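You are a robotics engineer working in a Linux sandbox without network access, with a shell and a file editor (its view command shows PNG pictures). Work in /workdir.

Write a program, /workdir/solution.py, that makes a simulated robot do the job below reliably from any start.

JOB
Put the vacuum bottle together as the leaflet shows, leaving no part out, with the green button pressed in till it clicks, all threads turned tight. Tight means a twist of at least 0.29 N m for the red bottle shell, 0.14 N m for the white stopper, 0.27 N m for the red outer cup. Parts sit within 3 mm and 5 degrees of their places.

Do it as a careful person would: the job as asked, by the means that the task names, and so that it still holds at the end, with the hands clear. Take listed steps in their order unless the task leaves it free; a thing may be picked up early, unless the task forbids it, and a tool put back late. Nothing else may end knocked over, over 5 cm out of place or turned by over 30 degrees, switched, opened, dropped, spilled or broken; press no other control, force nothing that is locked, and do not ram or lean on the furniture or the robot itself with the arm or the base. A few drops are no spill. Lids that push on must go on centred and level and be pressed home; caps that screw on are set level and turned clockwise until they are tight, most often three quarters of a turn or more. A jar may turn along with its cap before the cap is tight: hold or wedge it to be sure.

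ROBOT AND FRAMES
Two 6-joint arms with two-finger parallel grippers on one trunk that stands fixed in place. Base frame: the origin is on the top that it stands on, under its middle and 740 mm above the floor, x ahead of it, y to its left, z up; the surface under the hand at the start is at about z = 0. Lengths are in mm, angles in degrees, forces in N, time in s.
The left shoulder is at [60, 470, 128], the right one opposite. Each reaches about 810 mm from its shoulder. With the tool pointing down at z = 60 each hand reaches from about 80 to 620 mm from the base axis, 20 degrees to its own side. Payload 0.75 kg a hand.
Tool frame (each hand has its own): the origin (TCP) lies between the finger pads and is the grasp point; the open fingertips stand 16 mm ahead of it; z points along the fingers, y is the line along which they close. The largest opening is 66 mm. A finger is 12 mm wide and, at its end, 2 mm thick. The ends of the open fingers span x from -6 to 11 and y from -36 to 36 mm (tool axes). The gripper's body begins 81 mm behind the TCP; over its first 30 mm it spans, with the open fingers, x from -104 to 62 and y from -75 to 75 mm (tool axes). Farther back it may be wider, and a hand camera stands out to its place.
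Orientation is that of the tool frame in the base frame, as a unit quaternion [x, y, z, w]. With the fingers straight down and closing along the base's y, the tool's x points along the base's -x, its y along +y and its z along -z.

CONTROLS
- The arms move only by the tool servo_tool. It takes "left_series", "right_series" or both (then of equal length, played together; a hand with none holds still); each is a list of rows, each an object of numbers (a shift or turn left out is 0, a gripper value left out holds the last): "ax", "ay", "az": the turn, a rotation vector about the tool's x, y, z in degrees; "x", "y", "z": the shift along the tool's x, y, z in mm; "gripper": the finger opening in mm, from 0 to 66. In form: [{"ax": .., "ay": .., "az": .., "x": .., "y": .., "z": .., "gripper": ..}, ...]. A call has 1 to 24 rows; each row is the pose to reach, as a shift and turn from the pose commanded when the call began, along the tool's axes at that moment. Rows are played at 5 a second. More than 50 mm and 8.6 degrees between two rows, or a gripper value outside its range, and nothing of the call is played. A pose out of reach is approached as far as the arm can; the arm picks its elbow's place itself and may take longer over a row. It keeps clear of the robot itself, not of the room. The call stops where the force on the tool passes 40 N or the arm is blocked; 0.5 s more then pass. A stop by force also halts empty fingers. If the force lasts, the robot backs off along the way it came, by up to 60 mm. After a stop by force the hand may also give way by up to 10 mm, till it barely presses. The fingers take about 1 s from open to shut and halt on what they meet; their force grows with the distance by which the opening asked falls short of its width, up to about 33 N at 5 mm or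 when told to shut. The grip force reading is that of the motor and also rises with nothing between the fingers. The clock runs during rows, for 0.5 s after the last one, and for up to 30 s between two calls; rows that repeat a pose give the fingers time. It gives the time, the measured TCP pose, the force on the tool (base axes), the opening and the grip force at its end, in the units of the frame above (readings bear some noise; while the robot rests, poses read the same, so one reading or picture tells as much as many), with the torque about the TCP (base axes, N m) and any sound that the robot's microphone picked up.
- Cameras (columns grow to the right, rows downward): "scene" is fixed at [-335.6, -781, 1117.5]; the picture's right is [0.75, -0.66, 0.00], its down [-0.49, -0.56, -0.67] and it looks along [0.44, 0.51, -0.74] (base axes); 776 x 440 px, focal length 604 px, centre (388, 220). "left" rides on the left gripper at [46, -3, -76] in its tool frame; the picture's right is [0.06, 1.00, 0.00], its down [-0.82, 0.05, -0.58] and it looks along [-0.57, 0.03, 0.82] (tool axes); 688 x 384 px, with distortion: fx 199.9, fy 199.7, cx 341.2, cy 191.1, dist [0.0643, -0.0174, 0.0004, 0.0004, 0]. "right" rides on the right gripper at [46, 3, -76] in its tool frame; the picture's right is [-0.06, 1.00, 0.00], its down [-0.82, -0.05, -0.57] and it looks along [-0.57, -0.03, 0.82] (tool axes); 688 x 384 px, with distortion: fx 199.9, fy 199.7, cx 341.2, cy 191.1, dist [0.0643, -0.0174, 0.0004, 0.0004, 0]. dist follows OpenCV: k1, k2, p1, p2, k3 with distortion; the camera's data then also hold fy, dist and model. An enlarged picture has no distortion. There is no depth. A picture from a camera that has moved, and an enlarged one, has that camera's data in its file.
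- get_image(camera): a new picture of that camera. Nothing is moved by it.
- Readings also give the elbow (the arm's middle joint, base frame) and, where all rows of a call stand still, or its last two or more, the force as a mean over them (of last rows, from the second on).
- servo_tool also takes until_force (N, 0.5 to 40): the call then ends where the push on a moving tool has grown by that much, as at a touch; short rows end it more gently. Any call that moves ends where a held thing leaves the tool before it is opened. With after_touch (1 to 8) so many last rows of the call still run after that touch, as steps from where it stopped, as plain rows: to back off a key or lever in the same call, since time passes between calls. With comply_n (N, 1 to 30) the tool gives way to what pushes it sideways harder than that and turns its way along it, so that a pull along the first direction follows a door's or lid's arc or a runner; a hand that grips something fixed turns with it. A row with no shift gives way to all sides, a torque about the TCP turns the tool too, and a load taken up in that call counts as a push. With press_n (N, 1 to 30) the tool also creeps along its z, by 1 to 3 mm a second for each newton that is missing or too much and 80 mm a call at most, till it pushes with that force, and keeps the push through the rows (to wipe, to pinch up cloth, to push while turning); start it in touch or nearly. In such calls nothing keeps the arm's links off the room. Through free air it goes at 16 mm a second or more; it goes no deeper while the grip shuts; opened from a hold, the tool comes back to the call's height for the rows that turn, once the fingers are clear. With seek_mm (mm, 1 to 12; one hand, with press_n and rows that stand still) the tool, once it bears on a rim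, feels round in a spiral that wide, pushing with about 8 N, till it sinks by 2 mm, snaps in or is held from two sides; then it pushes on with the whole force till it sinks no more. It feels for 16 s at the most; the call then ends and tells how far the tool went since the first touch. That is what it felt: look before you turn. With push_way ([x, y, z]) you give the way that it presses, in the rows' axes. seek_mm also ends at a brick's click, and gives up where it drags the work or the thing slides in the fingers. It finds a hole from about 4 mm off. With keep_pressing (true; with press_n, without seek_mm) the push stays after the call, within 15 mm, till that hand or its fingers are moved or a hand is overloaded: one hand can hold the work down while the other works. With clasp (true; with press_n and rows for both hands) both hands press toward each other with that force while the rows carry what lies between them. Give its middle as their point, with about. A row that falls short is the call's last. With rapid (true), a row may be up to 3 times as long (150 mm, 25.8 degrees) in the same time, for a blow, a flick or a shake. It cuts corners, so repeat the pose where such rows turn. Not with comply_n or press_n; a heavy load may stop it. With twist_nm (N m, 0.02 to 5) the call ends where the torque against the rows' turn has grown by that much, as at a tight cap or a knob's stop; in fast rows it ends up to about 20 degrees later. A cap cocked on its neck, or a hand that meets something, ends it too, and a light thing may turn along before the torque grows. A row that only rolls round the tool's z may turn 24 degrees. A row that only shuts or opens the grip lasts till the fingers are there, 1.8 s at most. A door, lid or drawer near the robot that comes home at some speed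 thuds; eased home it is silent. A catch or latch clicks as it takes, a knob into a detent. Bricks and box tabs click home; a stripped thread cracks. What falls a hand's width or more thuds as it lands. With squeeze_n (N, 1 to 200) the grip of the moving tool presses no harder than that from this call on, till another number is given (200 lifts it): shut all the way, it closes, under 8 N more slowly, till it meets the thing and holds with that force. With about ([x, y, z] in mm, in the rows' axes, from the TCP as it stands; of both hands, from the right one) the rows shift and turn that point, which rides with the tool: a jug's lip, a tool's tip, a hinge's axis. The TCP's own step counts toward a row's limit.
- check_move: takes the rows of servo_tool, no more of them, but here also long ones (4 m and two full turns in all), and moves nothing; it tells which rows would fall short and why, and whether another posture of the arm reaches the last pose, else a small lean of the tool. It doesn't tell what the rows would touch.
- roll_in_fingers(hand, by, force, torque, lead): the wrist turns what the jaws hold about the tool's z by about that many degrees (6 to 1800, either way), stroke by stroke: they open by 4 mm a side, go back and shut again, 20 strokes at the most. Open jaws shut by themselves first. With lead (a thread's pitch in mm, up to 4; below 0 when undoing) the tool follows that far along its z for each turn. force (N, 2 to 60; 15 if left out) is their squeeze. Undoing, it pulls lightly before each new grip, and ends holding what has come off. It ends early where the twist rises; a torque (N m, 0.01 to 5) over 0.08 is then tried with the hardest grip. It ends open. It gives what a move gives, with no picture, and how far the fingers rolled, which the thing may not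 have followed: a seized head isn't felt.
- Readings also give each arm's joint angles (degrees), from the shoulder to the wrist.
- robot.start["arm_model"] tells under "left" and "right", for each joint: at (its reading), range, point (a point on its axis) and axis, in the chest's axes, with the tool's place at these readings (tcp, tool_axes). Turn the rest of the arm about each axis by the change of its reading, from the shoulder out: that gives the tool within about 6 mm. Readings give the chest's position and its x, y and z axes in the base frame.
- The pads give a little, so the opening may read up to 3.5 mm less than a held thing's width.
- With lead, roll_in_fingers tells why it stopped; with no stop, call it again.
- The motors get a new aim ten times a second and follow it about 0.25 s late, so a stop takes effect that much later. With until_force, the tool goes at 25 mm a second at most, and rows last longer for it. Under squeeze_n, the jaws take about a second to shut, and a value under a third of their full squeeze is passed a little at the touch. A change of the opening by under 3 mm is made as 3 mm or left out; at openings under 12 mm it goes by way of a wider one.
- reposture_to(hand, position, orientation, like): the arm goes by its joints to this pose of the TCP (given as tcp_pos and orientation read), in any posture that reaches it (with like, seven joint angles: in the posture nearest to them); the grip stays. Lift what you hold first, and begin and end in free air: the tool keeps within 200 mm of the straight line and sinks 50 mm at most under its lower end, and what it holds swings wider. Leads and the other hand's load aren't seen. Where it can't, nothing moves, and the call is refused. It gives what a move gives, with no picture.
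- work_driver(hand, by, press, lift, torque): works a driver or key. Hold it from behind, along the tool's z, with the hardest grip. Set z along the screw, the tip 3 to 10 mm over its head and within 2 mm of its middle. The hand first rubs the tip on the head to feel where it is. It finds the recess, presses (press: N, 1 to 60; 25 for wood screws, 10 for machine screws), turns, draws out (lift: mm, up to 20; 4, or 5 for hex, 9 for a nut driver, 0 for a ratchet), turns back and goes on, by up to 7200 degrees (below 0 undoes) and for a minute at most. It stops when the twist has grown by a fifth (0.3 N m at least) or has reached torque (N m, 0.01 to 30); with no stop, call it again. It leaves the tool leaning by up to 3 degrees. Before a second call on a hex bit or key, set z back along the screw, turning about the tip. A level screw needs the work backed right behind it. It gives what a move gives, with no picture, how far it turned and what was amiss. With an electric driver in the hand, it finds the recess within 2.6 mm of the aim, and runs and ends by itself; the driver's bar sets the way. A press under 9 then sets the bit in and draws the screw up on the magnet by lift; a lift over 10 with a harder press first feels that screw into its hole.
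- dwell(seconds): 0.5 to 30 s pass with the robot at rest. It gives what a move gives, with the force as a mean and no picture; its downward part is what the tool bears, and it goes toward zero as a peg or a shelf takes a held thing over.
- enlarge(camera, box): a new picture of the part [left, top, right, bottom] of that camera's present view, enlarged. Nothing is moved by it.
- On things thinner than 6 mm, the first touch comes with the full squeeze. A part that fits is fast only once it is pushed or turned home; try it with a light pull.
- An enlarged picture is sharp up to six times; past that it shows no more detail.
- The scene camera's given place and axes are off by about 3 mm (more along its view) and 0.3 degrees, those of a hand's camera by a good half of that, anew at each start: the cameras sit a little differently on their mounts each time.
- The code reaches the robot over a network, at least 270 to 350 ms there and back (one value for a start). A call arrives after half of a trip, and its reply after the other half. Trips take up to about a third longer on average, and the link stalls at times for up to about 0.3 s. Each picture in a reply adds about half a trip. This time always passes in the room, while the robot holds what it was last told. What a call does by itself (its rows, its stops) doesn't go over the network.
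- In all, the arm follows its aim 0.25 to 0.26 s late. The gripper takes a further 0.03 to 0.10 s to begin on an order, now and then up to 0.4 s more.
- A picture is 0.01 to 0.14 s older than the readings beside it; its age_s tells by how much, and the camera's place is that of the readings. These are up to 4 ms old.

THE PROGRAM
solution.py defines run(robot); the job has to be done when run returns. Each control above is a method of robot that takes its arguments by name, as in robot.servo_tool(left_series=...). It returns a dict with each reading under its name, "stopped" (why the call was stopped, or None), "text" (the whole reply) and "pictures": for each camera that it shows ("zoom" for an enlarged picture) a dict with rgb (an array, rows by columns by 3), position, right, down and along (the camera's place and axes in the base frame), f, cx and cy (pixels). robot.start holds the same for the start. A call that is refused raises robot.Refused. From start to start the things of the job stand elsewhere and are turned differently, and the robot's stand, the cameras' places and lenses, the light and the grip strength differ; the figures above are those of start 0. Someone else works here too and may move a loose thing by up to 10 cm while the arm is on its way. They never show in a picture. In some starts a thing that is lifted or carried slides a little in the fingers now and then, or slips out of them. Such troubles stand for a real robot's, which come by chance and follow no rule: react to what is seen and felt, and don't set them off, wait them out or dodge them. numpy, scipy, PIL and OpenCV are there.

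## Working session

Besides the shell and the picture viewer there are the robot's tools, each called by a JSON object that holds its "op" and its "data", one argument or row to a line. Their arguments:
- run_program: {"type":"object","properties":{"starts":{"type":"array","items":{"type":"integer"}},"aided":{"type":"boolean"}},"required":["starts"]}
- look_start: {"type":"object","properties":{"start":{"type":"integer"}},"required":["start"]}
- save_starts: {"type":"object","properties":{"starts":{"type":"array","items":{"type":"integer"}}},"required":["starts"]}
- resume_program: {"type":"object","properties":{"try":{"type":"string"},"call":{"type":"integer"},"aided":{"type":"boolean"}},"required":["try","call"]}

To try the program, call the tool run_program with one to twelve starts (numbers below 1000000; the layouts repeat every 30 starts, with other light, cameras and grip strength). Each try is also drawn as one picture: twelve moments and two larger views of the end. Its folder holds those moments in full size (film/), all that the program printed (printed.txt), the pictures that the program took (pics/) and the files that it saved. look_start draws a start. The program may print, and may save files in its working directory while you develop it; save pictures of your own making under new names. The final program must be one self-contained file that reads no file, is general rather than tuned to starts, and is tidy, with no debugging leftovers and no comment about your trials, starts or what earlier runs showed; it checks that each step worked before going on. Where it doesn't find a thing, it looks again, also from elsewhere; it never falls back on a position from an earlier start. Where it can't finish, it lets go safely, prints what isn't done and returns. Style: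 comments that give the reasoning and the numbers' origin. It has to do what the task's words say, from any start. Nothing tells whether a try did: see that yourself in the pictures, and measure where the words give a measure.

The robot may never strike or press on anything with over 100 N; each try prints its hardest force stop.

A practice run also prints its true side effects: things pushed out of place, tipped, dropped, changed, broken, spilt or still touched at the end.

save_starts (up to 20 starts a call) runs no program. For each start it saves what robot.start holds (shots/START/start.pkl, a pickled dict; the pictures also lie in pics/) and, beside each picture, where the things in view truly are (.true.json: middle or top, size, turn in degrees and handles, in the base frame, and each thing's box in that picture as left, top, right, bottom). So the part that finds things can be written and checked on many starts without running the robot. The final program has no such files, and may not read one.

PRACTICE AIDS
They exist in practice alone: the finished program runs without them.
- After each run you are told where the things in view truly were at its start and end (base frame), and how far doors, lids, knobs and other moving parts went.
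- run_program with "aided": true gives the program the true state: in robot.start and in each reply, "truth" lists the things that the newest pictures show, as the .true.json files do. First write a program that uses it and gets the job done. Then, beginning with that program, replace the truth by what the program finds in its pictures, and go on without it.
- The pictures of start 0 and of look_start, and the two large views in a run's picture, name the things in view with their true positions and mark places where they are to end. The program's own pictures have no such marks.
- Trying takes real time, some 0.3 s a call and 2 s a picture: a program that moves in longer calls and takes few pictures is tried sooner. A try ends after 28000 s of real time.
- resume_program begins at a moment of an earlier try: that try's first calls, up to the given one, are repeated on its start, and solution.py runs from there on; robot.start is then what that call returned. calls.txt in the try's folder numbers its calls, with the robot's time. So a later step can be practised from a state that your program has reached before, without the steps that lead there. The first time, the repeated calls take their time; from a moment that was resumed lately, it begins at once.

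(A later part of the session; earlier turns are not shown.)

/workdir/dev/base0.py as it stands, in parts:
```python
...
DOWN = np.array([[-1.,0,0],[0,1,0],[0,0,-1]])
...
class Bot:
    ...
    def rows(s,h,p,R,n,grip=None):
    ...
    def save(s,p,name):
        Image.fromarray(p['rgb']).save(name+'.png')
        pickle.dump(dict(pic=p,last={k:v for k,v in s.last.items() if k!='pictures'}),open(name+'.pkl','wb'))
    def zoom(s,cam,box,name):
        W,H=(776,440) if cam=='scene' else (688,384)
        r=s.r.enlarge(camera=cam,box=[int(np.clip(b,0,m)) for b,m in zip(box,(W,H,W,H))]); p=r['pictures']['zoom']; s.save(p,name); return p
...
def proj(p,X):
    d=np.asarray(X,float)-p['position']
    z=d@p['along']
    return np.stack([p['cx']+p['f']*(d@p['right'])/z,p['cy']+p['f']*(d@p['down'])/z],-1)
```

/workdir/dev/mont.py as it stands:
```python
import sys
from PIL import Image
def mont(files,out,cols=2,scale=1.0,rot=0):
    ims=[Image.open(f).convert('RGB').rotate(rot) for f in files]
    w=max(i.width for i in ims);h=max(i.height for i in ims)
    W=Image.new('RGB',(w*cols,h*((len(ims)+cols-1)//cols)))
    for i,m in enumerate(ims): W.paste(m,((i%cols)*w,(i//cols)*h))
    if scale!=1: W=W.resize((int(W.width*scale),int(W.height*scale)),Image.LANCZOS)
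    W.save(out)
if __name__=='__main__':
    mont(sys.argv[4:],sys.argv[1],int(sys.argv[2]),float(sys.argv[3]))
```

View /tmp/a.png

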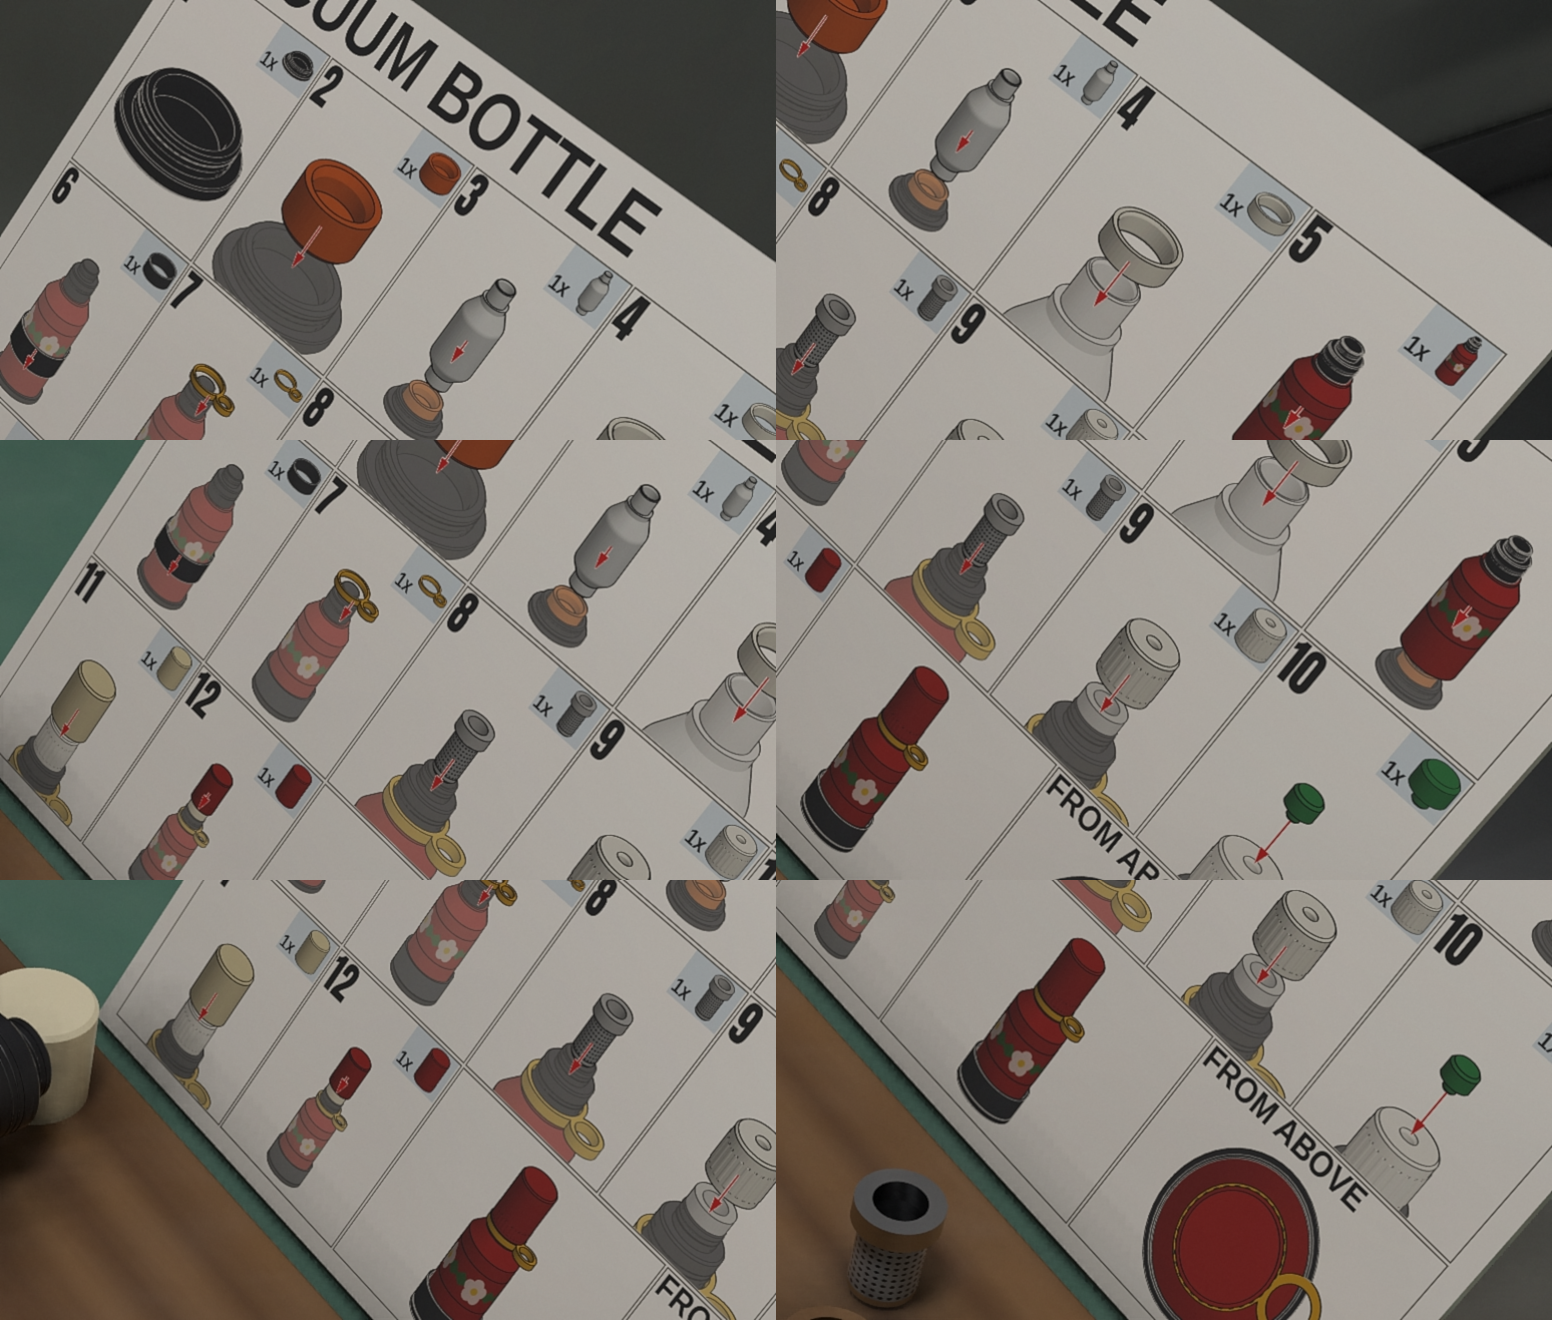

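View /tmp/b.png

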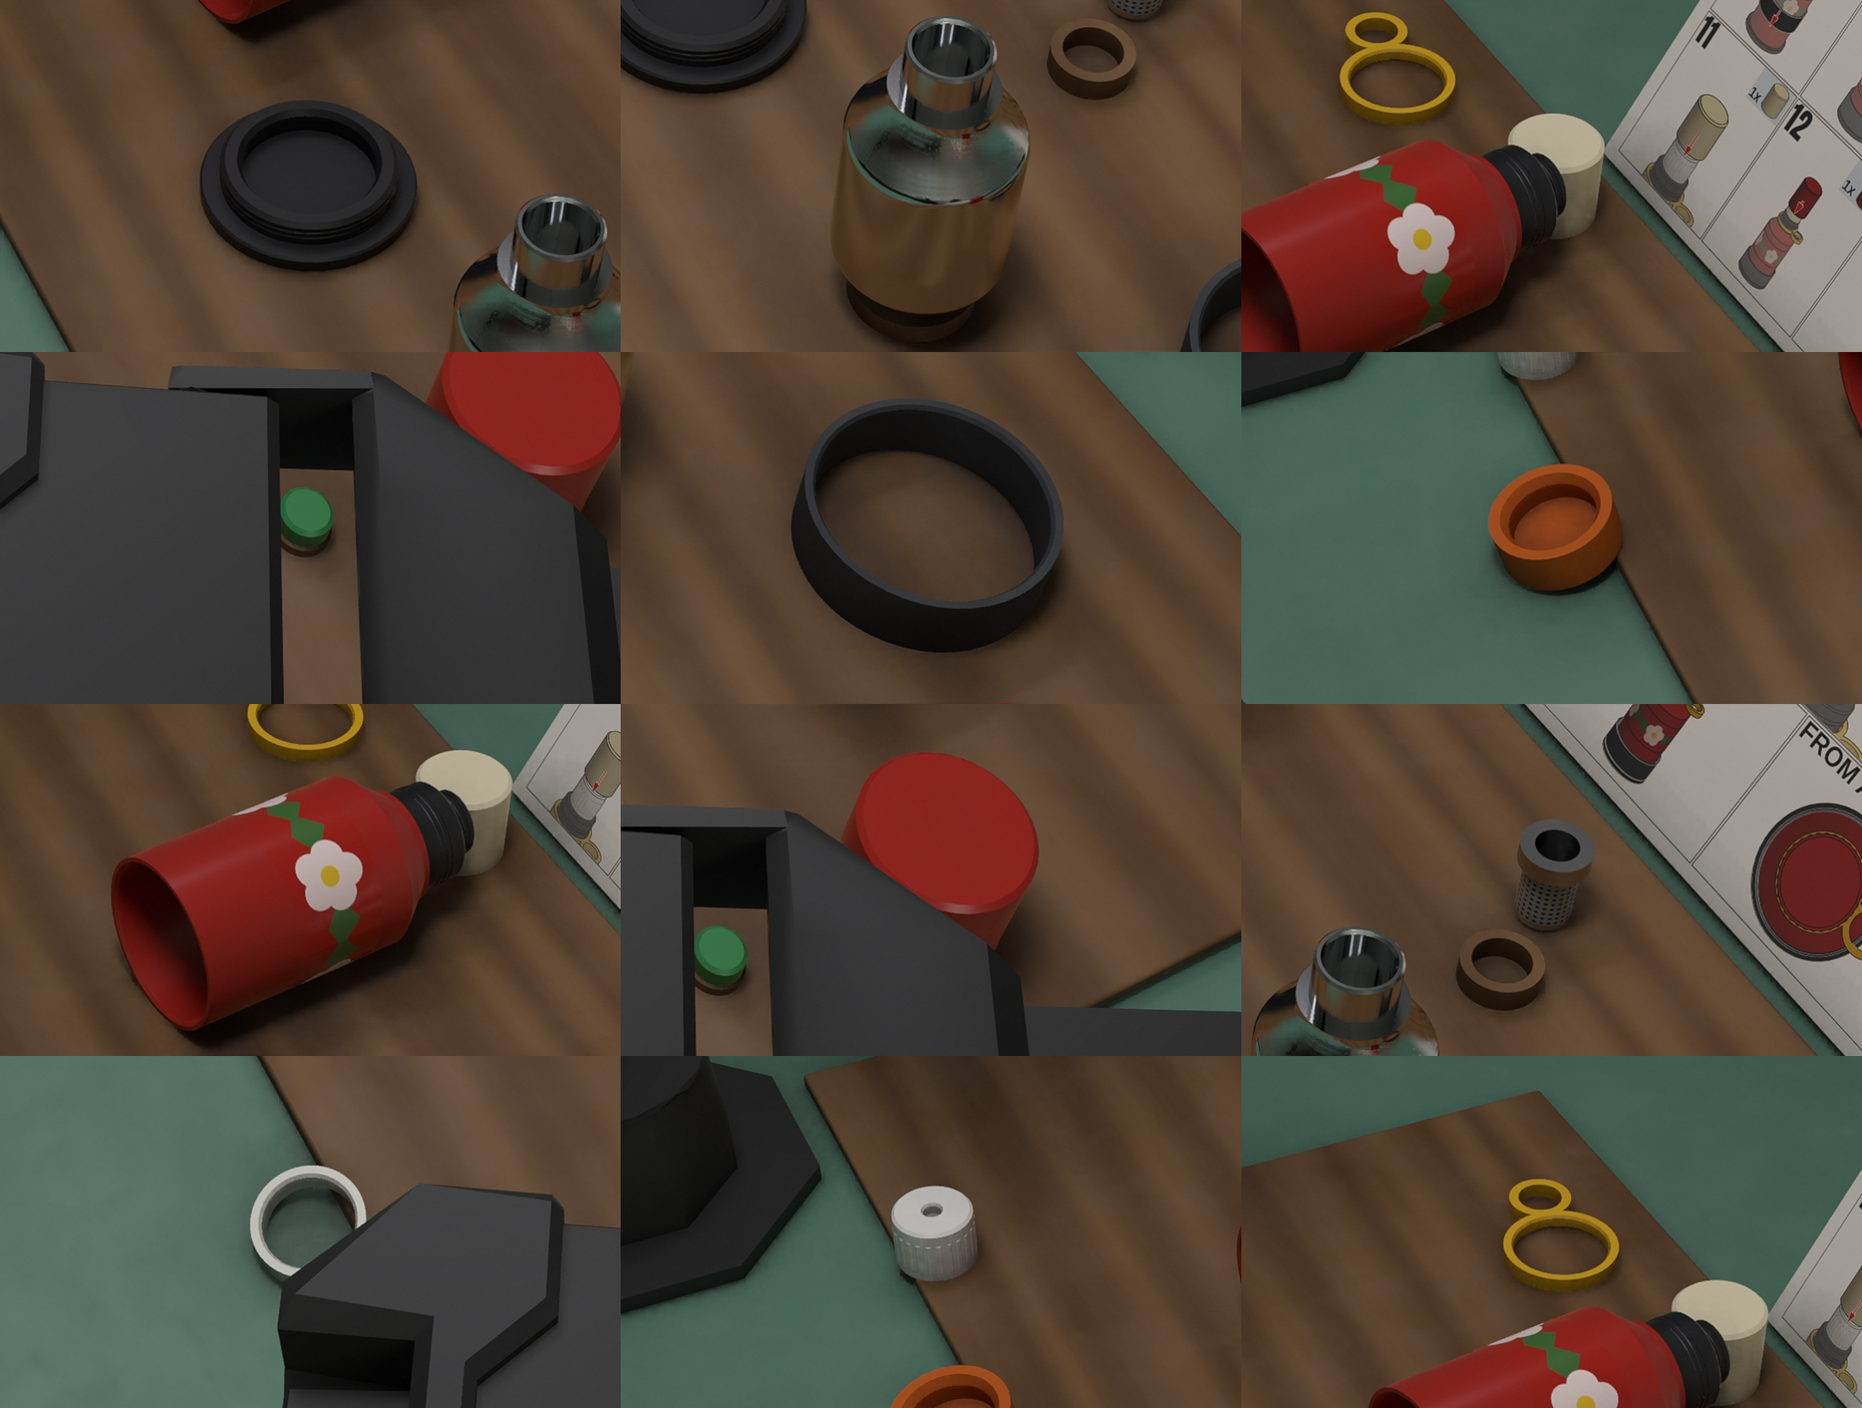

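View /tmp/c.png

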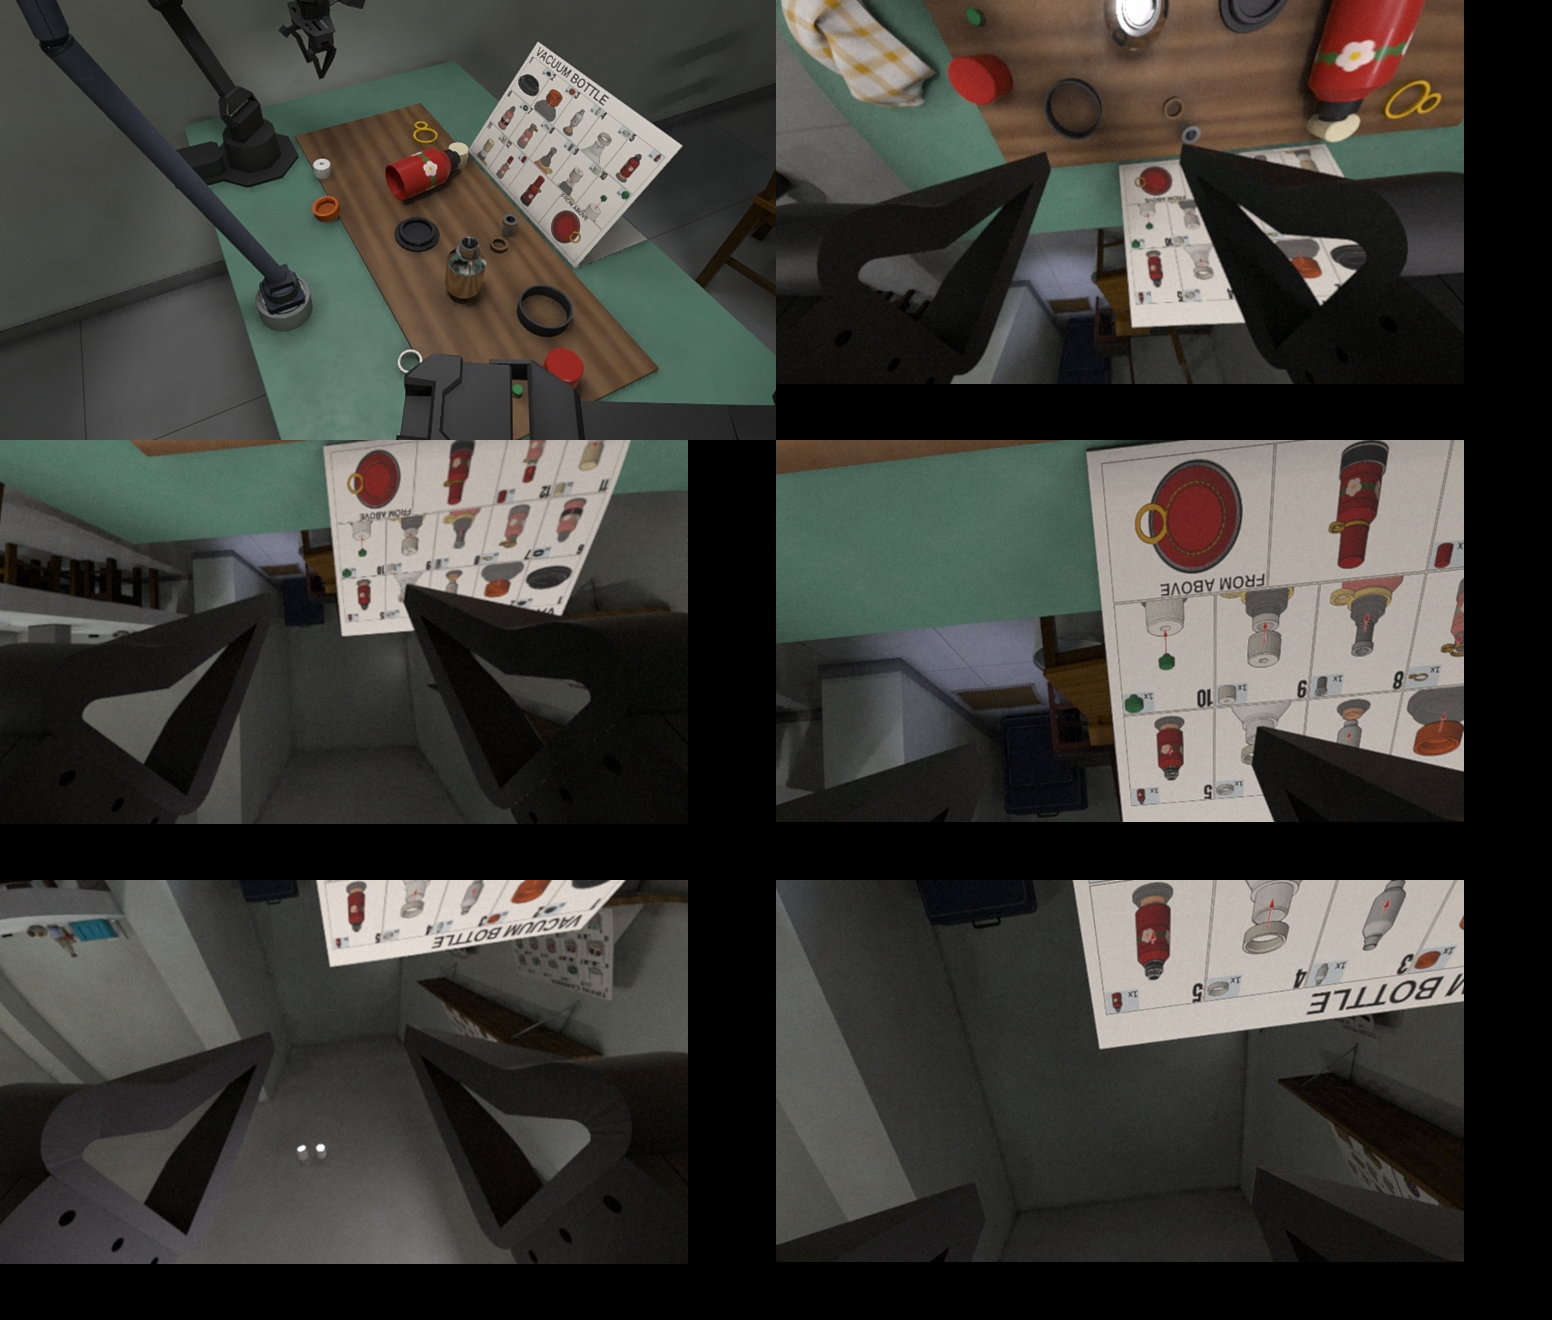

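```bash
cd /workdir
python3 - <<'EOF'
import pickle,numpy as np
from scipy.spatial.transform import Rotation as Rot
np.set_printoptions(precision=3,suppress=True,linewidth=200)
def zero(m):
    P=np.array(m['point'],float);A=np.array(m['axis'],float);q=np.array(m['at'])
    tcp=np.array(m['tcp']);Rt=np.array(m['tool_axes']).T
    for j in range(6,-1,-1):
        if j==2: continue
        R=Rot.from_rotvec(-np.radians(q[j])*A[j]/np.linalg.norm(A[j])).as_matrix()
        for k in range(j+1,7):
            P[k]=P[j]+R@(P[k]-P[j]);A[k]=R@A[k]
        tcp=P[j]+R@(tcp-P[j]);Rt=R@Rt
    return P,A,tcp,Rt
for s in (0,9,29):
    d=pickle.load(open(f'shots/{s}/start.pkl','rb'))
    for h in('left','right'):
        P,A,t,R=zero(d['arm_model'][h])
        if s==0: print(h);print(np.c_[P,A]);print(t,R)
        else: print(P[3],P[5],t,d['arm_model'][h]['range'])
for s in range(30):
    d=pickle.load(open(f'shots/{s}/start.pkl','rb'))
    o=[]
    for h in('left','right'):
        p=d['pictures'][h];R=Rot.from_quat(d[h+'_orientation']).as_matrix()
        o+=list(R.T@(p['position']-d[h+'_tcp_pos']))+list(R.T@p['along'])+list(R.T@p['right'])
    if s<5: print(np.array(o))
EOF
```

```text
left
[[ 60.    470.    -48.      0.      0.     -1.   ]
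 [ 60.    470.      0.      0.      1.      0.   ]
 [ 60.    470.      0.      0.      0.      0.   ]
 [119.56  470.015 300.094   0.      1.      0.   ]
 [119.643 470.015 500.042  -0.      0.     -1.   ]
 [119.637 469.946 600.032  -0.      1.     -0.   ]
 [119.597 470.031 704.768  -0.      0.     -1.   ]]
[119.558 470.05  799.801] [[ 1.     0.001 -0.001]
 [-0.001  1.    -0.   ]
 [ 0.001  0.     1.   ]]
right
[[  60.    -470.     -48.       0.       0.       1.   ]
 [  60.    -470.       0.       0.       1.       0.   ]
 [  60.    -470.       0.       0.       0.       0.   ]
 [ 119.539 -470.039  300.002    0.       1.      -0.   ]
 [ 119.449 -470.019  500.041   -0.      -0.       1.   ]
 [ 119.501 -470.041  600.017   -0.       1.       0.   ]
 [ 119.533 -469.98   704.745   -0.      -0.       1.   ]]
[ 119.364 -470.021  799.767] [[ 1.    -0.001 -0.001]
 [ 0.001  1.    -0.   ]
 [ 0.001  0.     1.   ]]
[119.507 470.006 300.037] [119.521 469.951 600.   ] [119.428 470.03  799.705] [[-175.0, 175.0], [-104.0, 70.0], [0.0, 0.0], [2.0, 178.0], [-175.0, 175.0], [-105.0, 126.0], [-175.0, 175.0]]
[ 119.521 -470.022  300.046] [ 119.605 -470.008  600.076] [ 119.599 -469.985  799.819] [[-175.0, 175.0], [-104.0, 70.0], [0.0, 0.0], [2.0, 178.0], [-175.0, 175.0], [-105.0, 126.0], [-175.0, 175.0]]
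[119.537 470.008 300.066] [119.628 470.008 600.034] [119.574 469.99  799.786] [[-175.0, 175.0], [-104.0, 70.0], [0.0, 0.0], [2.0, 178.0], [-175.0, 175.0], [-105.0, 126.0], [-175.0, 175.0]]
[ 119.601 -469.957  299.996] [ 119.606 -469.996  599.982] [ 119.545 -470.013  799.754] [[-175.0, 175.0], [-104.0, 70.0], [0.0, 0.0], [2.0, 178.0], [-175.0, 175.0], [-105.0, 126.0], [-175.0, 175.0]]
[ 46.086  -3.21  -75.258  -0.574   0.034   0.818   0.061   0.998   0.001  47.297   2.057 -75.692  -0.574  -0.033   0.818  -0.058   0.998  -0.   ]
[ 45.927  -2.954 -75.315  -0.573   0.033   0.819   0.058   0.998   0.001  47.093   2.371 -75.472  -0.573  -0.036   0.819  -0.061   0.998   0.001]
[ 46.23   -3.151 -75.435  -0.575   0.034   0.818   0.061   0.998   0.001  47.56    1.922 -75.689  -0.575  -0.034   0.817  -0.061   0.998  -0.001]
[ 46.081  -3.004 -75.235  -0.576   0.035   0.817   0.061   0.998  -0.     47.094   2.105 -75.603  -0.575  -0.033   0.818  -0.058   0.998  -0.   ]
[ 45.919  -3.24  -75.533  -0.573   0.035   0.819   0.058   0.998  -0.002  47.437   2.347 -75.801  -0.573  -0.033   0.819  -0.061   0.998  -0.003]
```

```bash
cd /workdir; cat > dev/kin0.py <<'EOF'
SHOULDER = {'left': np.array([60., 470, 128]), 'right': np.array([60., -470, 128])}
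SIGN = {'left': np.array([-1, 1, 1, -1, 1, -1]), 'right': np.ones(6)}
LO = np.array([-175, -104, 2, -175, -105, -175.]); HI = np.array([175, 70, 178, 175, 126, 175.])
def Rz(a):
    c, s = np.cos(np.radians(a)), np.sin(np.radians(a)); return np.array([[c, -s, 0], [s, c, 0], [0, 0, 1]])
def Ry(a):
    c, s = np.cos(np.radians(a)), np.sin(np.radians(a)); return np.array([[c, 0, s], [0, 1, 0], [-s, 0, c]])
def fk(h, q):
    R2 = Rz(q[0]) @ Ry(q[1]); E = SHOULDER[h] + R2 @ [59.55, 0, 300]
    R3 = R2 @ Ry(q[2]); W = E + R3 @ [0, 0, 300]
    R = R3 @ Rz(q[3]) @ Ry(q[4]) @ Rz(q[5])
    return W + 199.8 * R[:, 2], R
def ik(h, p, R, flip=False):
    d = p - 199.8 * R[:, 2] - SHOULDER[h]
    yaw = np.degrees(np.arctan2(d[1], d[0])); r = np.hypot(d[0], d[1])
    L1, a = np.hypot(59.55, 300), np.arctan2(59.55, 300)
    c = (d @ d - L1 ** 2 - 300 ** 2) / (2 * L1 * 300)
    if abs(c) > 1: return None
    b = np.arccos(c)
    sh = np.degrees(np.arctan2(r, d[2]) - np.arctan2(300 * np.sin(b), L1 + 300 * np.cos(b)) - a)
    el = np.degrees(b + a)
    M = (Rz(yaw) @ Ry(sh + el)).T @ R
    s = -1 if flip else 1
    return np.array([yaw, sh, el, np.degrees(np.arctan2(s * M[1, 2], s * M[0, 2])), s * np.degrees(np.arccos(np.clip(M[2, 2], -1, 1))),
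                     np.degrees(np.arctan2(s * M[2, 1], -s * M[2, 0]))])
def qread(h, r):
    return np.delete(np.array(r[h + '_joint angles'], float), 2) * SIGN[h]
class JBot(Bot):
    def __init__(s, robot):
        super().__init__(robot); s.log = []
        s.q = {h: ik(h, *s.cmd[h]) for h in s.cmd}
    def jmove(s, tg, hold=0, grip=None, nmin=1, **kw):
        while True:
            n = nmin
            while True:
                ok = True
                for h, q in tg.items():
                    P = [fk(h, s.q[h] + (q - s.q[h]) * i / n) for i in range(n + 1)]
                    for a, b in zip(P, P[1:]):
                        if np.linalg.norm(a[0] - b[0]) > 45 or np.degrees(Rot.from_matrix(a[1].T @ b[1]).magnitude()) > 8: ok = False
                if ok: break
                n += 1
            m = min(n, 24 - hold); args = {}
            for h, q in tg.items():
                p0, R0 = fk(h, s.q[h]); rows = []
                for i in list(range(1, m + 1)) + [m] * hold:
                    p, R = fk(h, s.q[h] + (q - s.q[h]) * i / n)
                    row = dict(zip(('x', 'y', 'z', 'ax', 'ay', 'az'), map(float, np.r_[R0.T @ (p - p0), Rot.from_matrix(R0.T @ R).as_rotvec(degrees=True)])))
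                    if grip is not None: row['gripper'] = grip
                    rows.append(row)
                args[h + '_series'] = rows
            r = s.last = s.r.servo_tool(**args, **kw)
            for h, q in tg.items():
                s.q[h] = s.q[h] + (q - s.q[h]) * m / n; s.cmd[h] = fk(h, s.q[h])
                s.log.append(dict(h=h, qc=s.q[h].copy(), r={k: v for k, v in r.items() if k not in ('pictures',)}))
            if r['stopped']: print('STOP', r['stopped']); return r
            if m == n: return r
    def go(s, h, p, R, **kw):
        q = ik(h, np.array(p, float), R)
        if q is None or (q < LO + 2).any() or (q > HI - 2).any():
            print('unreachable', h, p, q); return None
        return s.jmove({h: q}, **kw)
EOF
cat dev/base0.py dev/kin0.py > solution.py; cat >> solution.py <<'EOF'
def run(robot):
    b=JBot(robot)
    T={t['name']:t for t in robot.start['truth']}
    b.jmove({'left':np.array([-10,-20,90,0,100,0.]),'right':np.array([10,-20,90,0,100,0.])})
    r=robot.get_image(camera='scene')
    for t in r.get('truth',[]): T[t['name']]=t
    b.save(r['pictures']['scene'],'scene')
    json.dump(T,open('truth.json','w'))
    k=0
    for h,sg in(('left',1),('right',-1)):
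        for x,y,yaw,lean in[(250,300,0,0),(330,300,40,0),(420,250,-50,10),(300,100,-60,20),(220,60,0,0),(330,20,-20,30),(180,250,-100,0)]:
            r=b.go(h,[x,y*sg,215],Rz(yaw*sg)@Ry(-lean)@DOWN)
            if r is None: continue
            p=b.zoom(h,[0,0,688,384],f'h{k:02d}_full')
            for n,t in T.items():
                if n in('leaflet','bottle work board','yellow teacloth'): continue
                d=np.array(t['centre'])-p['position']
                if d@p['along']<50 or np.linalg.norm(d)>330: continue
                u,v=proj(dict(p,f=199.9,cx=341.2,cy=191.1),t['centre'])
                s=max(32,1.0*max(t['size'])*200/(d@p['along'])*.7+12)
                if 20<u<668 and 10<v<150 or (290<u<390 and 10<v<300):
                    b.zoom(h,[u-s*1.79,v-s,u+s*1.79,v+s],f'h{k:02d}_'+n.replace(' ','_'))
            k+=1
        b.jmove({h:np.array([-10*sg,-20,90,0,100,0.])})
    pickle.dump(b.log,open('log.pkl','wb'))
    for l in b.log: print(l['h'],l['qc'],qread(l['h'],l['r'])-l['qc'],l['r'][l['h']+'_force'])
EOF
```

```text
(no output)
```

{"op": "run_program", "data": {
  "starts": [25,22,10],
  "aided": true
}}

```text
start 25: the program ran to its end; ended at 72 s after 61 calls; force stops 0; side effects: none; picture: runs/006_start25/film.png
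truly, at the start (base frame, mm): orange cushion middle [221.0, 133.0, 20.0], turned 147.0 degrees; bottle liner middle [466.0, -214.0, 81.0], turned 73.0 degrees; white gasket middle [221.0, -307.0, 14.0], turned 2.0 degrees; grey bumper ring middle [371.0, -324.0, 23.0], turned 3.0 degrees; yellow carrying ring middle [387.0, 347.0, 12.0], turned 121.0 degrees; tea strainer middle [402.0, -88.0, 30.0], turned 36.0 degrees; cream inner cup middle [442.0, 64.0, 30.0], turned -137.0 degrees; red bottle shell middle [398.0, 160.0, 94.0], turned -90.0 degrees; white stopper middle [77.0, 234.0, 15.0], turned 59.0 degrees; green pouring button middle [294.0, -318.0, 15.0], turned 66.0 degrees; red outer cup middle [513.0, -473.0, 41.0], turned -59.0 degrees; bottle foot middle [308.0, -40.0, 18.0], turned -90.0 degrees; bottle work board middle [363.0, -40.0, 10.0], turned -90.0 degrees; leaflet middle [662.0, -48.0, 133.0], turned -91.0 degrees
truly, at the end (base frame, mm): orange cushion middle [221.0, 133.0, 20.0], turned 147.0 degrees; bottle liner middle [466.0, -214.0, 81.0], turned 73.0 degrees; white gasket middle [221.0, -307.0, 14.0], turned 2.0 degrees; grey bumper ring middle [371.0, -324.0, 23.0], turned 3.0 degrees; yellow carrying ring middle [387.0, 347.0, 12.0], turned 121.0 degrees; tea strainer middle [402.0, -88.0, 30.0], turned 36.0 degrees; cream inner cup middle [442.0, 64.0, 30.0], turned -137.0 degrees; red bottle shell middle [398.0, 160.0, 94.0], turned -90.0 degrees; white stopper middle [77.0, 234.0, 15.0], turned 59.0 degrees; green pouring button middle [294.0, -318.0, 15.0], turned 66.0 degrees; red outer cup middle [513.0, -473.0, 41.0], turned -59.0 degrees; yellow teacloth middle [307.0, -604.0, 26.0], its own corners [[310.0, -573.0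, 1.0], [400.0, -646.0, 1.0], [336.0, -547.0, 1.0], [192.0, -616.0, 1.0]], 17% lying open
left [-10. -20.  90.   0. 100.   0.] [ 0.9 -0.1  0.2 -0.9  0.2  0.6] [2.0, -1.4, 1.9]
right [ 10. -20.  90.   0. 100.   0.] [-1.   0.   0.1  1.1 -0.2 -0.8] [2.3, 0.4, 1.9]
left [-41.82 -19.62 112.63   0.    86.99 -41.82] [ 0.22 -0.38 -0.13 -0.3  -0.09  0.42] [0.7, -0.5, 1.4]
left [-32.2   -7.55 101.07   0.    86.48 -72.2 ] [-0.2  -0.85  1.13 -0.4  -0.08  0.5 ] [-1.7, 1.6, -0.4]
left [-29.8    5.75  85.93  -3.5   78.95  20.59] [-0.1  -0.25  0.57 -0.2   0.25 -0.29] [-3.0, 1.2, -2.0]
left [-56.49   2.7   91.53  -1.32  65.81   3.84] [ 0.19  0.6  -0.03 -0.08  0.29  0.36] [1.8, -2.8, 1.2]
left [-68.68  16.12  70.99   0.    92.89 -68.68] [-0.02 -0.62  1.11  0.3  -0.59  0.38] [-1.1, 4.0, -1.3]
left [-67.05  18.5   72.57  23.06  69.1  -51.56] [-0.05 -0.2  -0.47 -0.26  0.5  -0.14] [-0.8, 0.0, 1.6]
left [-61.39 -20.45 113.34  -0.    87.12  38.61] [-0.51 -0.15  0.16  0.4  -0.52 -0.71] [-0.1, -1.8, 0.9]
left [-10. -20.  90.   0. 100.   0.] [ 0.8 -0.6  1.1 -0.9 -0.4  1. ] [-2.4, -0.4, -2.3]
right [ 41.82 -19.62 112.63   0.    86.99  41.82] [-0.72 -0.98  0.07  0.4  -0.09 -0.92] [-0.4, 0.5, 1.0]
right [ 32.2   -7.55 101.07   0.    86.48  72.2 ] [ 0.1  -0.65  0.73  0.4   0.02 -0.6 ] [-0.8, -0.9, -1.6]
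right [ 29.8    5.75  85.93   3.5   78.95 -20.59] [ 0.1  -0.35  0.57  0.4   0.25  0.09] [-2.9, -2.0, -1.3]
right [56.49  2.7  91.53  1.32 65.81 -3.84] [-0.19  0.4  -0.03 -0.02  0.09 -0.46] [2.4, 4.1, 0.9]
right [68.68 16.12 70.99  0.   92.89 68.68] [-0.18 -0.52  0.91 -0.2  -0.49 -0.48] [-0.1, -4.3, -1.8]
right [ 67.05  18.5   72.57 -23.06  69.1   51.56] [ 0.45 -0.2  -0.57  0.26  0.4   0.24] [0.1, -0.1, 1.1]
right [ 61.39 -20.45 113.34   0.    87.12 -38.61] [ 0.61  0.25 -0.54 -0.5  -0.32  0.91] [0.9, 1.7, 0.2]
right [ 10. -20.  90.   0. 100.   0.] [-0.9  0.   0.7  1.   0.  -1.5] [-0.5, 0.2, -1.5]

start 22: the program ran to its end; ended at 75 s after 57 calls; force stops 0; side effects: none; picture: runs/006_start22/film.png
truly, at the start (base frame, mm): orange cushion middle [173.0, 152.0, 19.0], turned -135.0 degrees; bottle liner middle [318.0, -210.0, 81.0], turned -90.0 degrees; white gasket middle [210.0, -291.0, 14.0], turned -134.0 degrees; grey bumper ring middle [385.0, -352.0, 23.0], turned -92.0 degrees; yellow carrying ring middle [344.0, 316.0, 12.0], turned -115.0 degrees; tea strainer middle [441.0, -111.0, 30.0], turned 11.0 degrees; cream inner cup middle [490.0, -23.0, 30.0], turned -114.0 degrees; red bottle shell middle [334.0, 114.0, 51.0], turned -121.0 degrees; white stopper middle [218.0, 231.0, 23.0], turned -5.0 degrees; green pouring button middle [289.0, -521.0, 7.0], turned 46.0 degrees; red outer cup middle [515.0, -390.0, 41.0], turned 167.0 degrees; bottle foot middle [308.0, -40.0, 18.0], turned -90.0 degrees; bottle work board middle [363.0, -40.0, 10.0], turned -90.0 degrees; leaflet middle [656.0, -40.0, 133.0], turned -90.0 degrees
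truly, at the end (base frame, mm): orange cushion middle [173.0, 152.0, 19.0], turned -135.0 degrees; bottle liner middle [318.0, -210.0, 81.0], turned -90.0 degrees; white gasket middle [210.0, -291.0, 14.0], turned -134.0 degrees; grey bumper ring middle [385.0, -352.0, 23.0], turned -92.0 degrees; yellow carrying ring middle [344.0, 316.0, 12.0], turned -115.0 degrees; tea strainer middle [441.0, -111.0, 30.0], turned 11.0 degrees; cream inner cup middle [490.0, -23.0, 30.0], turned -114.0 degrees; red bottle shell middle [334.0, 114.0, 51.0], turned -121.0 degrees; white stopper middle [218.0, 231.0, 23.0], turned -5.0 degrees; green pouring button middle [289.0, -521.0, 7.0], turned 46.0 degrees; red outer cup middle [515.0, -390.0, 41.0], turned 167.0 degrees; yellow teacloth middle [307.0, -604.0, 26.0], its own corners [[310.0, -573.0, 1.0], [400.0, -646.0, 1.0], [336.0, -547.0, 1.0], [192.0, -616.0, 1.0]], 17% lying open
left [-10. -20.  90.   0. 100.   0.] [ 0.5  0.5  0.2 -1.  -0.5  0.3] [2.6, -1.6, 2.0]
right [ 10. -20.  90.   0. 100.   0.] [-0.2  0.1  0.2  0.8 -0.1  0. ] [2.4, 1.6, 2.2]
left [-41.82 -19.62 112.63   0.    86.99 -41.82] [ 1.12  0.02 -0.43 -0.4  -0.69  1.22] [0.6, -0.3, 1.0]
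left [-32.2   -7.55 101.07   0.    86.48 -72.2 ] [ 0.2  -0.45  0.73 -0.5  -0.18  0.9 ] [-2.5, 1.8, -1.2]
left [-29.8    5.75  85.93  -3.5   78.95  20.59] [-0.1  -0.65  0.97 -0.3  -0.05 -0.19] [-3.3, 1.9, -1.6]
left [-56.49   2.7   91.53  -1.32  65.81   3.84] [ 0.09  0.8  -1.03  0.22  0.79  0.26] [1.8, -3.6, 0.8]
left [-68.68  16.12  70.99   0.    92.89 -68.68] [-0.02 -0.42  0.61  0.3   0.01  0.28] [-1.0, 4.6, -2.1]
left [-67.05  18.5   72.57  23.06  69.1  -51.56] [-0.45 -0.6  -0.17 -0.06  0.7  -0.64] [-0.5, 0.5, 1.1]
left [-61.39 -20.45 113.34  -0.    87.12  38.61] [-0.61 -0.35  0.36  0.4  -0.62 -0.71] [0.5, -1.7, 0.5]
left [-10. -20.  90.   0. 100.   0.] [ 0.8 -0.5  0.7 -1.1  0.   1. ] [-0.7, 0.2, -1.7]
right [ 41.82 -19.62 112.63   0.    86.99  41.82] [-0.72 -0.58 -0.93  0.2   0.81 -0.82] [0.7, 0.2, 1.2]
right [ 32.2   -7.55 101.07   0.    86.48  72.2 ] [ 0.4  -0.55  0.93  0.2  -0.08 -0.3 ] [-2.0, -1.5, -2.0]
right [ 29.8    5.75  85.93   3.5   78.95 -20.59] [-0.   -0.65  1.17  0.4   0.05  0.29] [-3.2, -1.4, -1.0]
right [56.49  2.7  91.53  1.32 65.81 -3.84] [-0.19  0.5   0.17 -0.02  0.09 -0.16] [2.2, 3.0, 1.0]
right [68.68 16.12 70.99  0.   92.89 68.68] [-0.08 -0.22  0.71 -0.3  -0.29 -0.38] [-0.9, -5.4, -1.8]
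right [ 67.05  18.5   72.57 -23.06  69.1   51.56] [ 0.25  0.2  -0.97  0.26  0.8   0.24] [-0.5, -1.3, 0.9]
right [ 61.39 -20.45 113.34   0.    87.12 -38.61] [ 0.31  0.25 -0.54 -0.4  -0.32  0.51] [1.7, 2.4, 0.7]
right [ 10. -20.  90.   0. 100.   0.] [-0.4 -0.6  1.6  0.7 -0.7 -0.9] [-1.5, -0.3, -2.9]

start 10: the program ran to its end; ended at 70 s after 62 calls; force stops 0; side effects: none; picture: runs/006_start10/film.png
truly, at the start (base frame, mm): orange cushion middle [187.0, -32.0, 20.0], turned -131.0 degrees; bottle liner middle [475.0, -84.0, 81.0], turned -31.0 degrees; white gasket middle [216.0, -468.0, 14.0], turned 30.0 degrees; grey bumper ring middle [442.0, -309.0, 23.0], turned -166.0 degrees; yellow carrying ring middle [462.0, 285.0, 12.0], turned -125.0 degrees; tea strainer middle [412.0, 9.0, 30.0], turned -66.0 degrees; cream inner cup middle [391.0, 116.0, 30.0], turned 5.0 degrees; red bottle shell middle [476.0, 160.0, 51.0], turned -109.0 degrees; white stopper middle [239.0, 261.0, 23.0], turned 8.0 degrees; green pouring button middle [290.0, -511.0, 9.0], turned -11.0 degrees; red outer cup middle [388.0, -459.0, 41.0], turned 53.0 degrees; bottle foot middle [308.0, -40.0, 18.0], turned -90.0 degrees; bottle work board middle [363.0, -40.0, 10.0], turned -90.0 degrees; leaflet middle [656.0, -40.0, 133.0], turned -90.0 degrees
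truly, at the end (base frame, mm): orange cushion middle [187.0, -32.0, 20.0], turned -131.0 degrees; bottle liner middle [475.0, -84.0, 81.0], turned -31.0 degrees; white gasket middle [216.0, -468.0, 14.0], turned 30.0 degrees; grey bumper ring middle [442.0, -309.0, 23.0], turned -166.0 degrees; yellow carrying ring middle [462.0, 285.0, 12.0], turned -125.0 degrees; tea strainer middle [412.0, 9.0, 30.0], turned -66.0 degrees; cream inner cup middle [391.0, 116.0, 30.0], turned 5.0 degrees; red bottle shell middle [476.0, 160.0, 51.0], turned -109.0 degrees; white stopper middle [239.0, 261.0, 23.0], turned 8.0 degrees; green pouring button middle [290.0, -511.0, 9.0], turned -11.0 degrees; red outer cup middle [388.0, -459.0, 41.0], turned 53.0 degrees; yellow teacloth middle [307.0, -604.0, 26.0], its own corners [[310.0, -573.0, 1.0], [400.0, -646.0, 1.0], [336.0, -547.0, 1.0], [192.0, -616.0, 1.0]], 17% lying open
left [-10. -20.  90.   0. 100.   0.] [ 1.2 -0.3  0.6 -1.2 -0.4  0.7] [2.1, -1.2, 1.9]
right [ 10. -20.  90.   0. 100.   0.] [-0.6  0.   0.3  0.7 -0.3 -0.2] [1.4, 1.2, 2.2]
left [-41.82 -19.62 112.63   0.    86.99 -41.82] [ 0.52 -0.78  0.17 -0.4  -0.39  0.72] [1.1, -0.7, 1.1]
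left [-32.2   -7.55 101.07   0.    86.48 -72.2 ] [-0.1  -0.85  1.23 -0.4  -0.48  0.5 ] [-2.3, 0.5, -2.1]
left [-29.8    5.75  85.93  -3.5   78.95  20.59] [-0.1  -0.55  0.77 -0.4   0.15 -0.19] [-3.3, 1.6, -2.1]
left [-56.49   2.7   91.53  -1.32  65.81   3.84] [ 0.09  0.3  -0.03  0.02  0.09  0.36] [1.8, -4.0, 1.0]
left [-68.68  16.12  70.99   0.    92.89 -68.68] [-0.02 -0.62  1.11  0.4  -0.39  0.08] [-0.5, 3.3, -1.3]
left [-67.05  18.5   72.57  23.06  69.1  -51.56] [-0.35 -0.5  -0.27 -0.16  0.4  -0.54] [-0.3, -0.7, 1.2]
left [-61.39 -20.45 113.34  -0.    87.12  38.61] [-0.61 -0.25  0.06  0.6  -0.62 -0.71] [0.7, -2.4, 1.5]
left [-10. -20.  90.   0. 100.   0.] [ 1.  -0.8  1.3 -1.1 -0.1  1.3] [-1.9, 0.6, -2.8]
right [ 41.82 -19.62 112.63   0.    86.99  41.82] [-0.62 -0.58 -0.33  0.3  -0.09 -1.02] [0.8, 0.2, 2.0]
right [ 32.2   -7.55 101.07   0.    86.48  72.2 ] [ 0.1  -0.65  0.93  0.2  -0.28 -0.8 ] [-3.0, -1.2, -1.8]
right [ 29.8    5.75  85.93   3.5   78.95 -20.59] [ 0.1  -0.35  0.67  0.3   0.15  0.49] [-3.3, -2.1, -1.6]
right [56.49  2.7  91.53  1.32 65.81 -3.84] [ 0.21  0.8  -0.43 -0.32  0.19  0.14] [3.2, 3.4, 0.4]
right [68.68 16.12 70.99  0.   92.89 68.68] [-0.08 -0.32  0.71 -0.2  -0.19 -0.58] [-2.0, -4.8, -1.8]
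right [ 67.05  18.5   72.57 -23.06  69.1   51.56] [ 0.25 -0.4  -0.27  0.26  0.5   0.54] [0.0, 0.5, 0.7]
right [ 61.39 -20.45 113.34   0.    87.12 -38.61] [ 0.41  0.05 -0.24 -0.4  -0.52  0.41] [1.3, 1.9, 2.0]
right [ 10. -20.  90.   0. 100.   0.] [-0.7 -0.4  1.1  0.8 -0.3 -0.9] [-1.8, -1.3, -1.8]
```

```bash
cd /workdir/runs/006_start25; ls *.png | tr '\n' ' '; python3 ../../dev/mont.py /tmp/a.png 3 0.9 h0[0-5]_full.png h0[7-9]_full.png h1[0-2]_full.png
```

```text
film.png h00_full.png h00_orange_cushion.png h01_full.png h01_red_bottle_shell.png h01_yellow_carrying_ring.png h02_full.png h02_red_bottle_shell.png h03_bottle_foot.png h03_cream_inner_cup.png h03_full.png h03_red_bottle_shell.png h04_full.png h04_orange_cushion.png h05_cream_inner_cup.png h05_full.png h05_red_bottle_shell.png h05_tea_strainer.png h06_full.png h06_orange_cushion.png h06_white_stopper.png h07_full.png h07_green_pouring_button.png h07_grey_bumper_ring.png h07_white_gasket.png h08_full.png h08_green_pouring_button.png h08_grey_bumper_ring.png h08_white_gasket.png h09_bottle_liner.png h09_full.png h10_bottle_foot.png h10_bottle_liner.png h10_full.png h10_tea_strainer.png h11_bottle_foot.png h11_full.png h12_bottle_liner.png h12_cream_inner_cup.png h12_full.png h12_red_bottle_shell.png h12_tea_strainer.png h13_full.png h13_white_gasket.png scene.png 
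```

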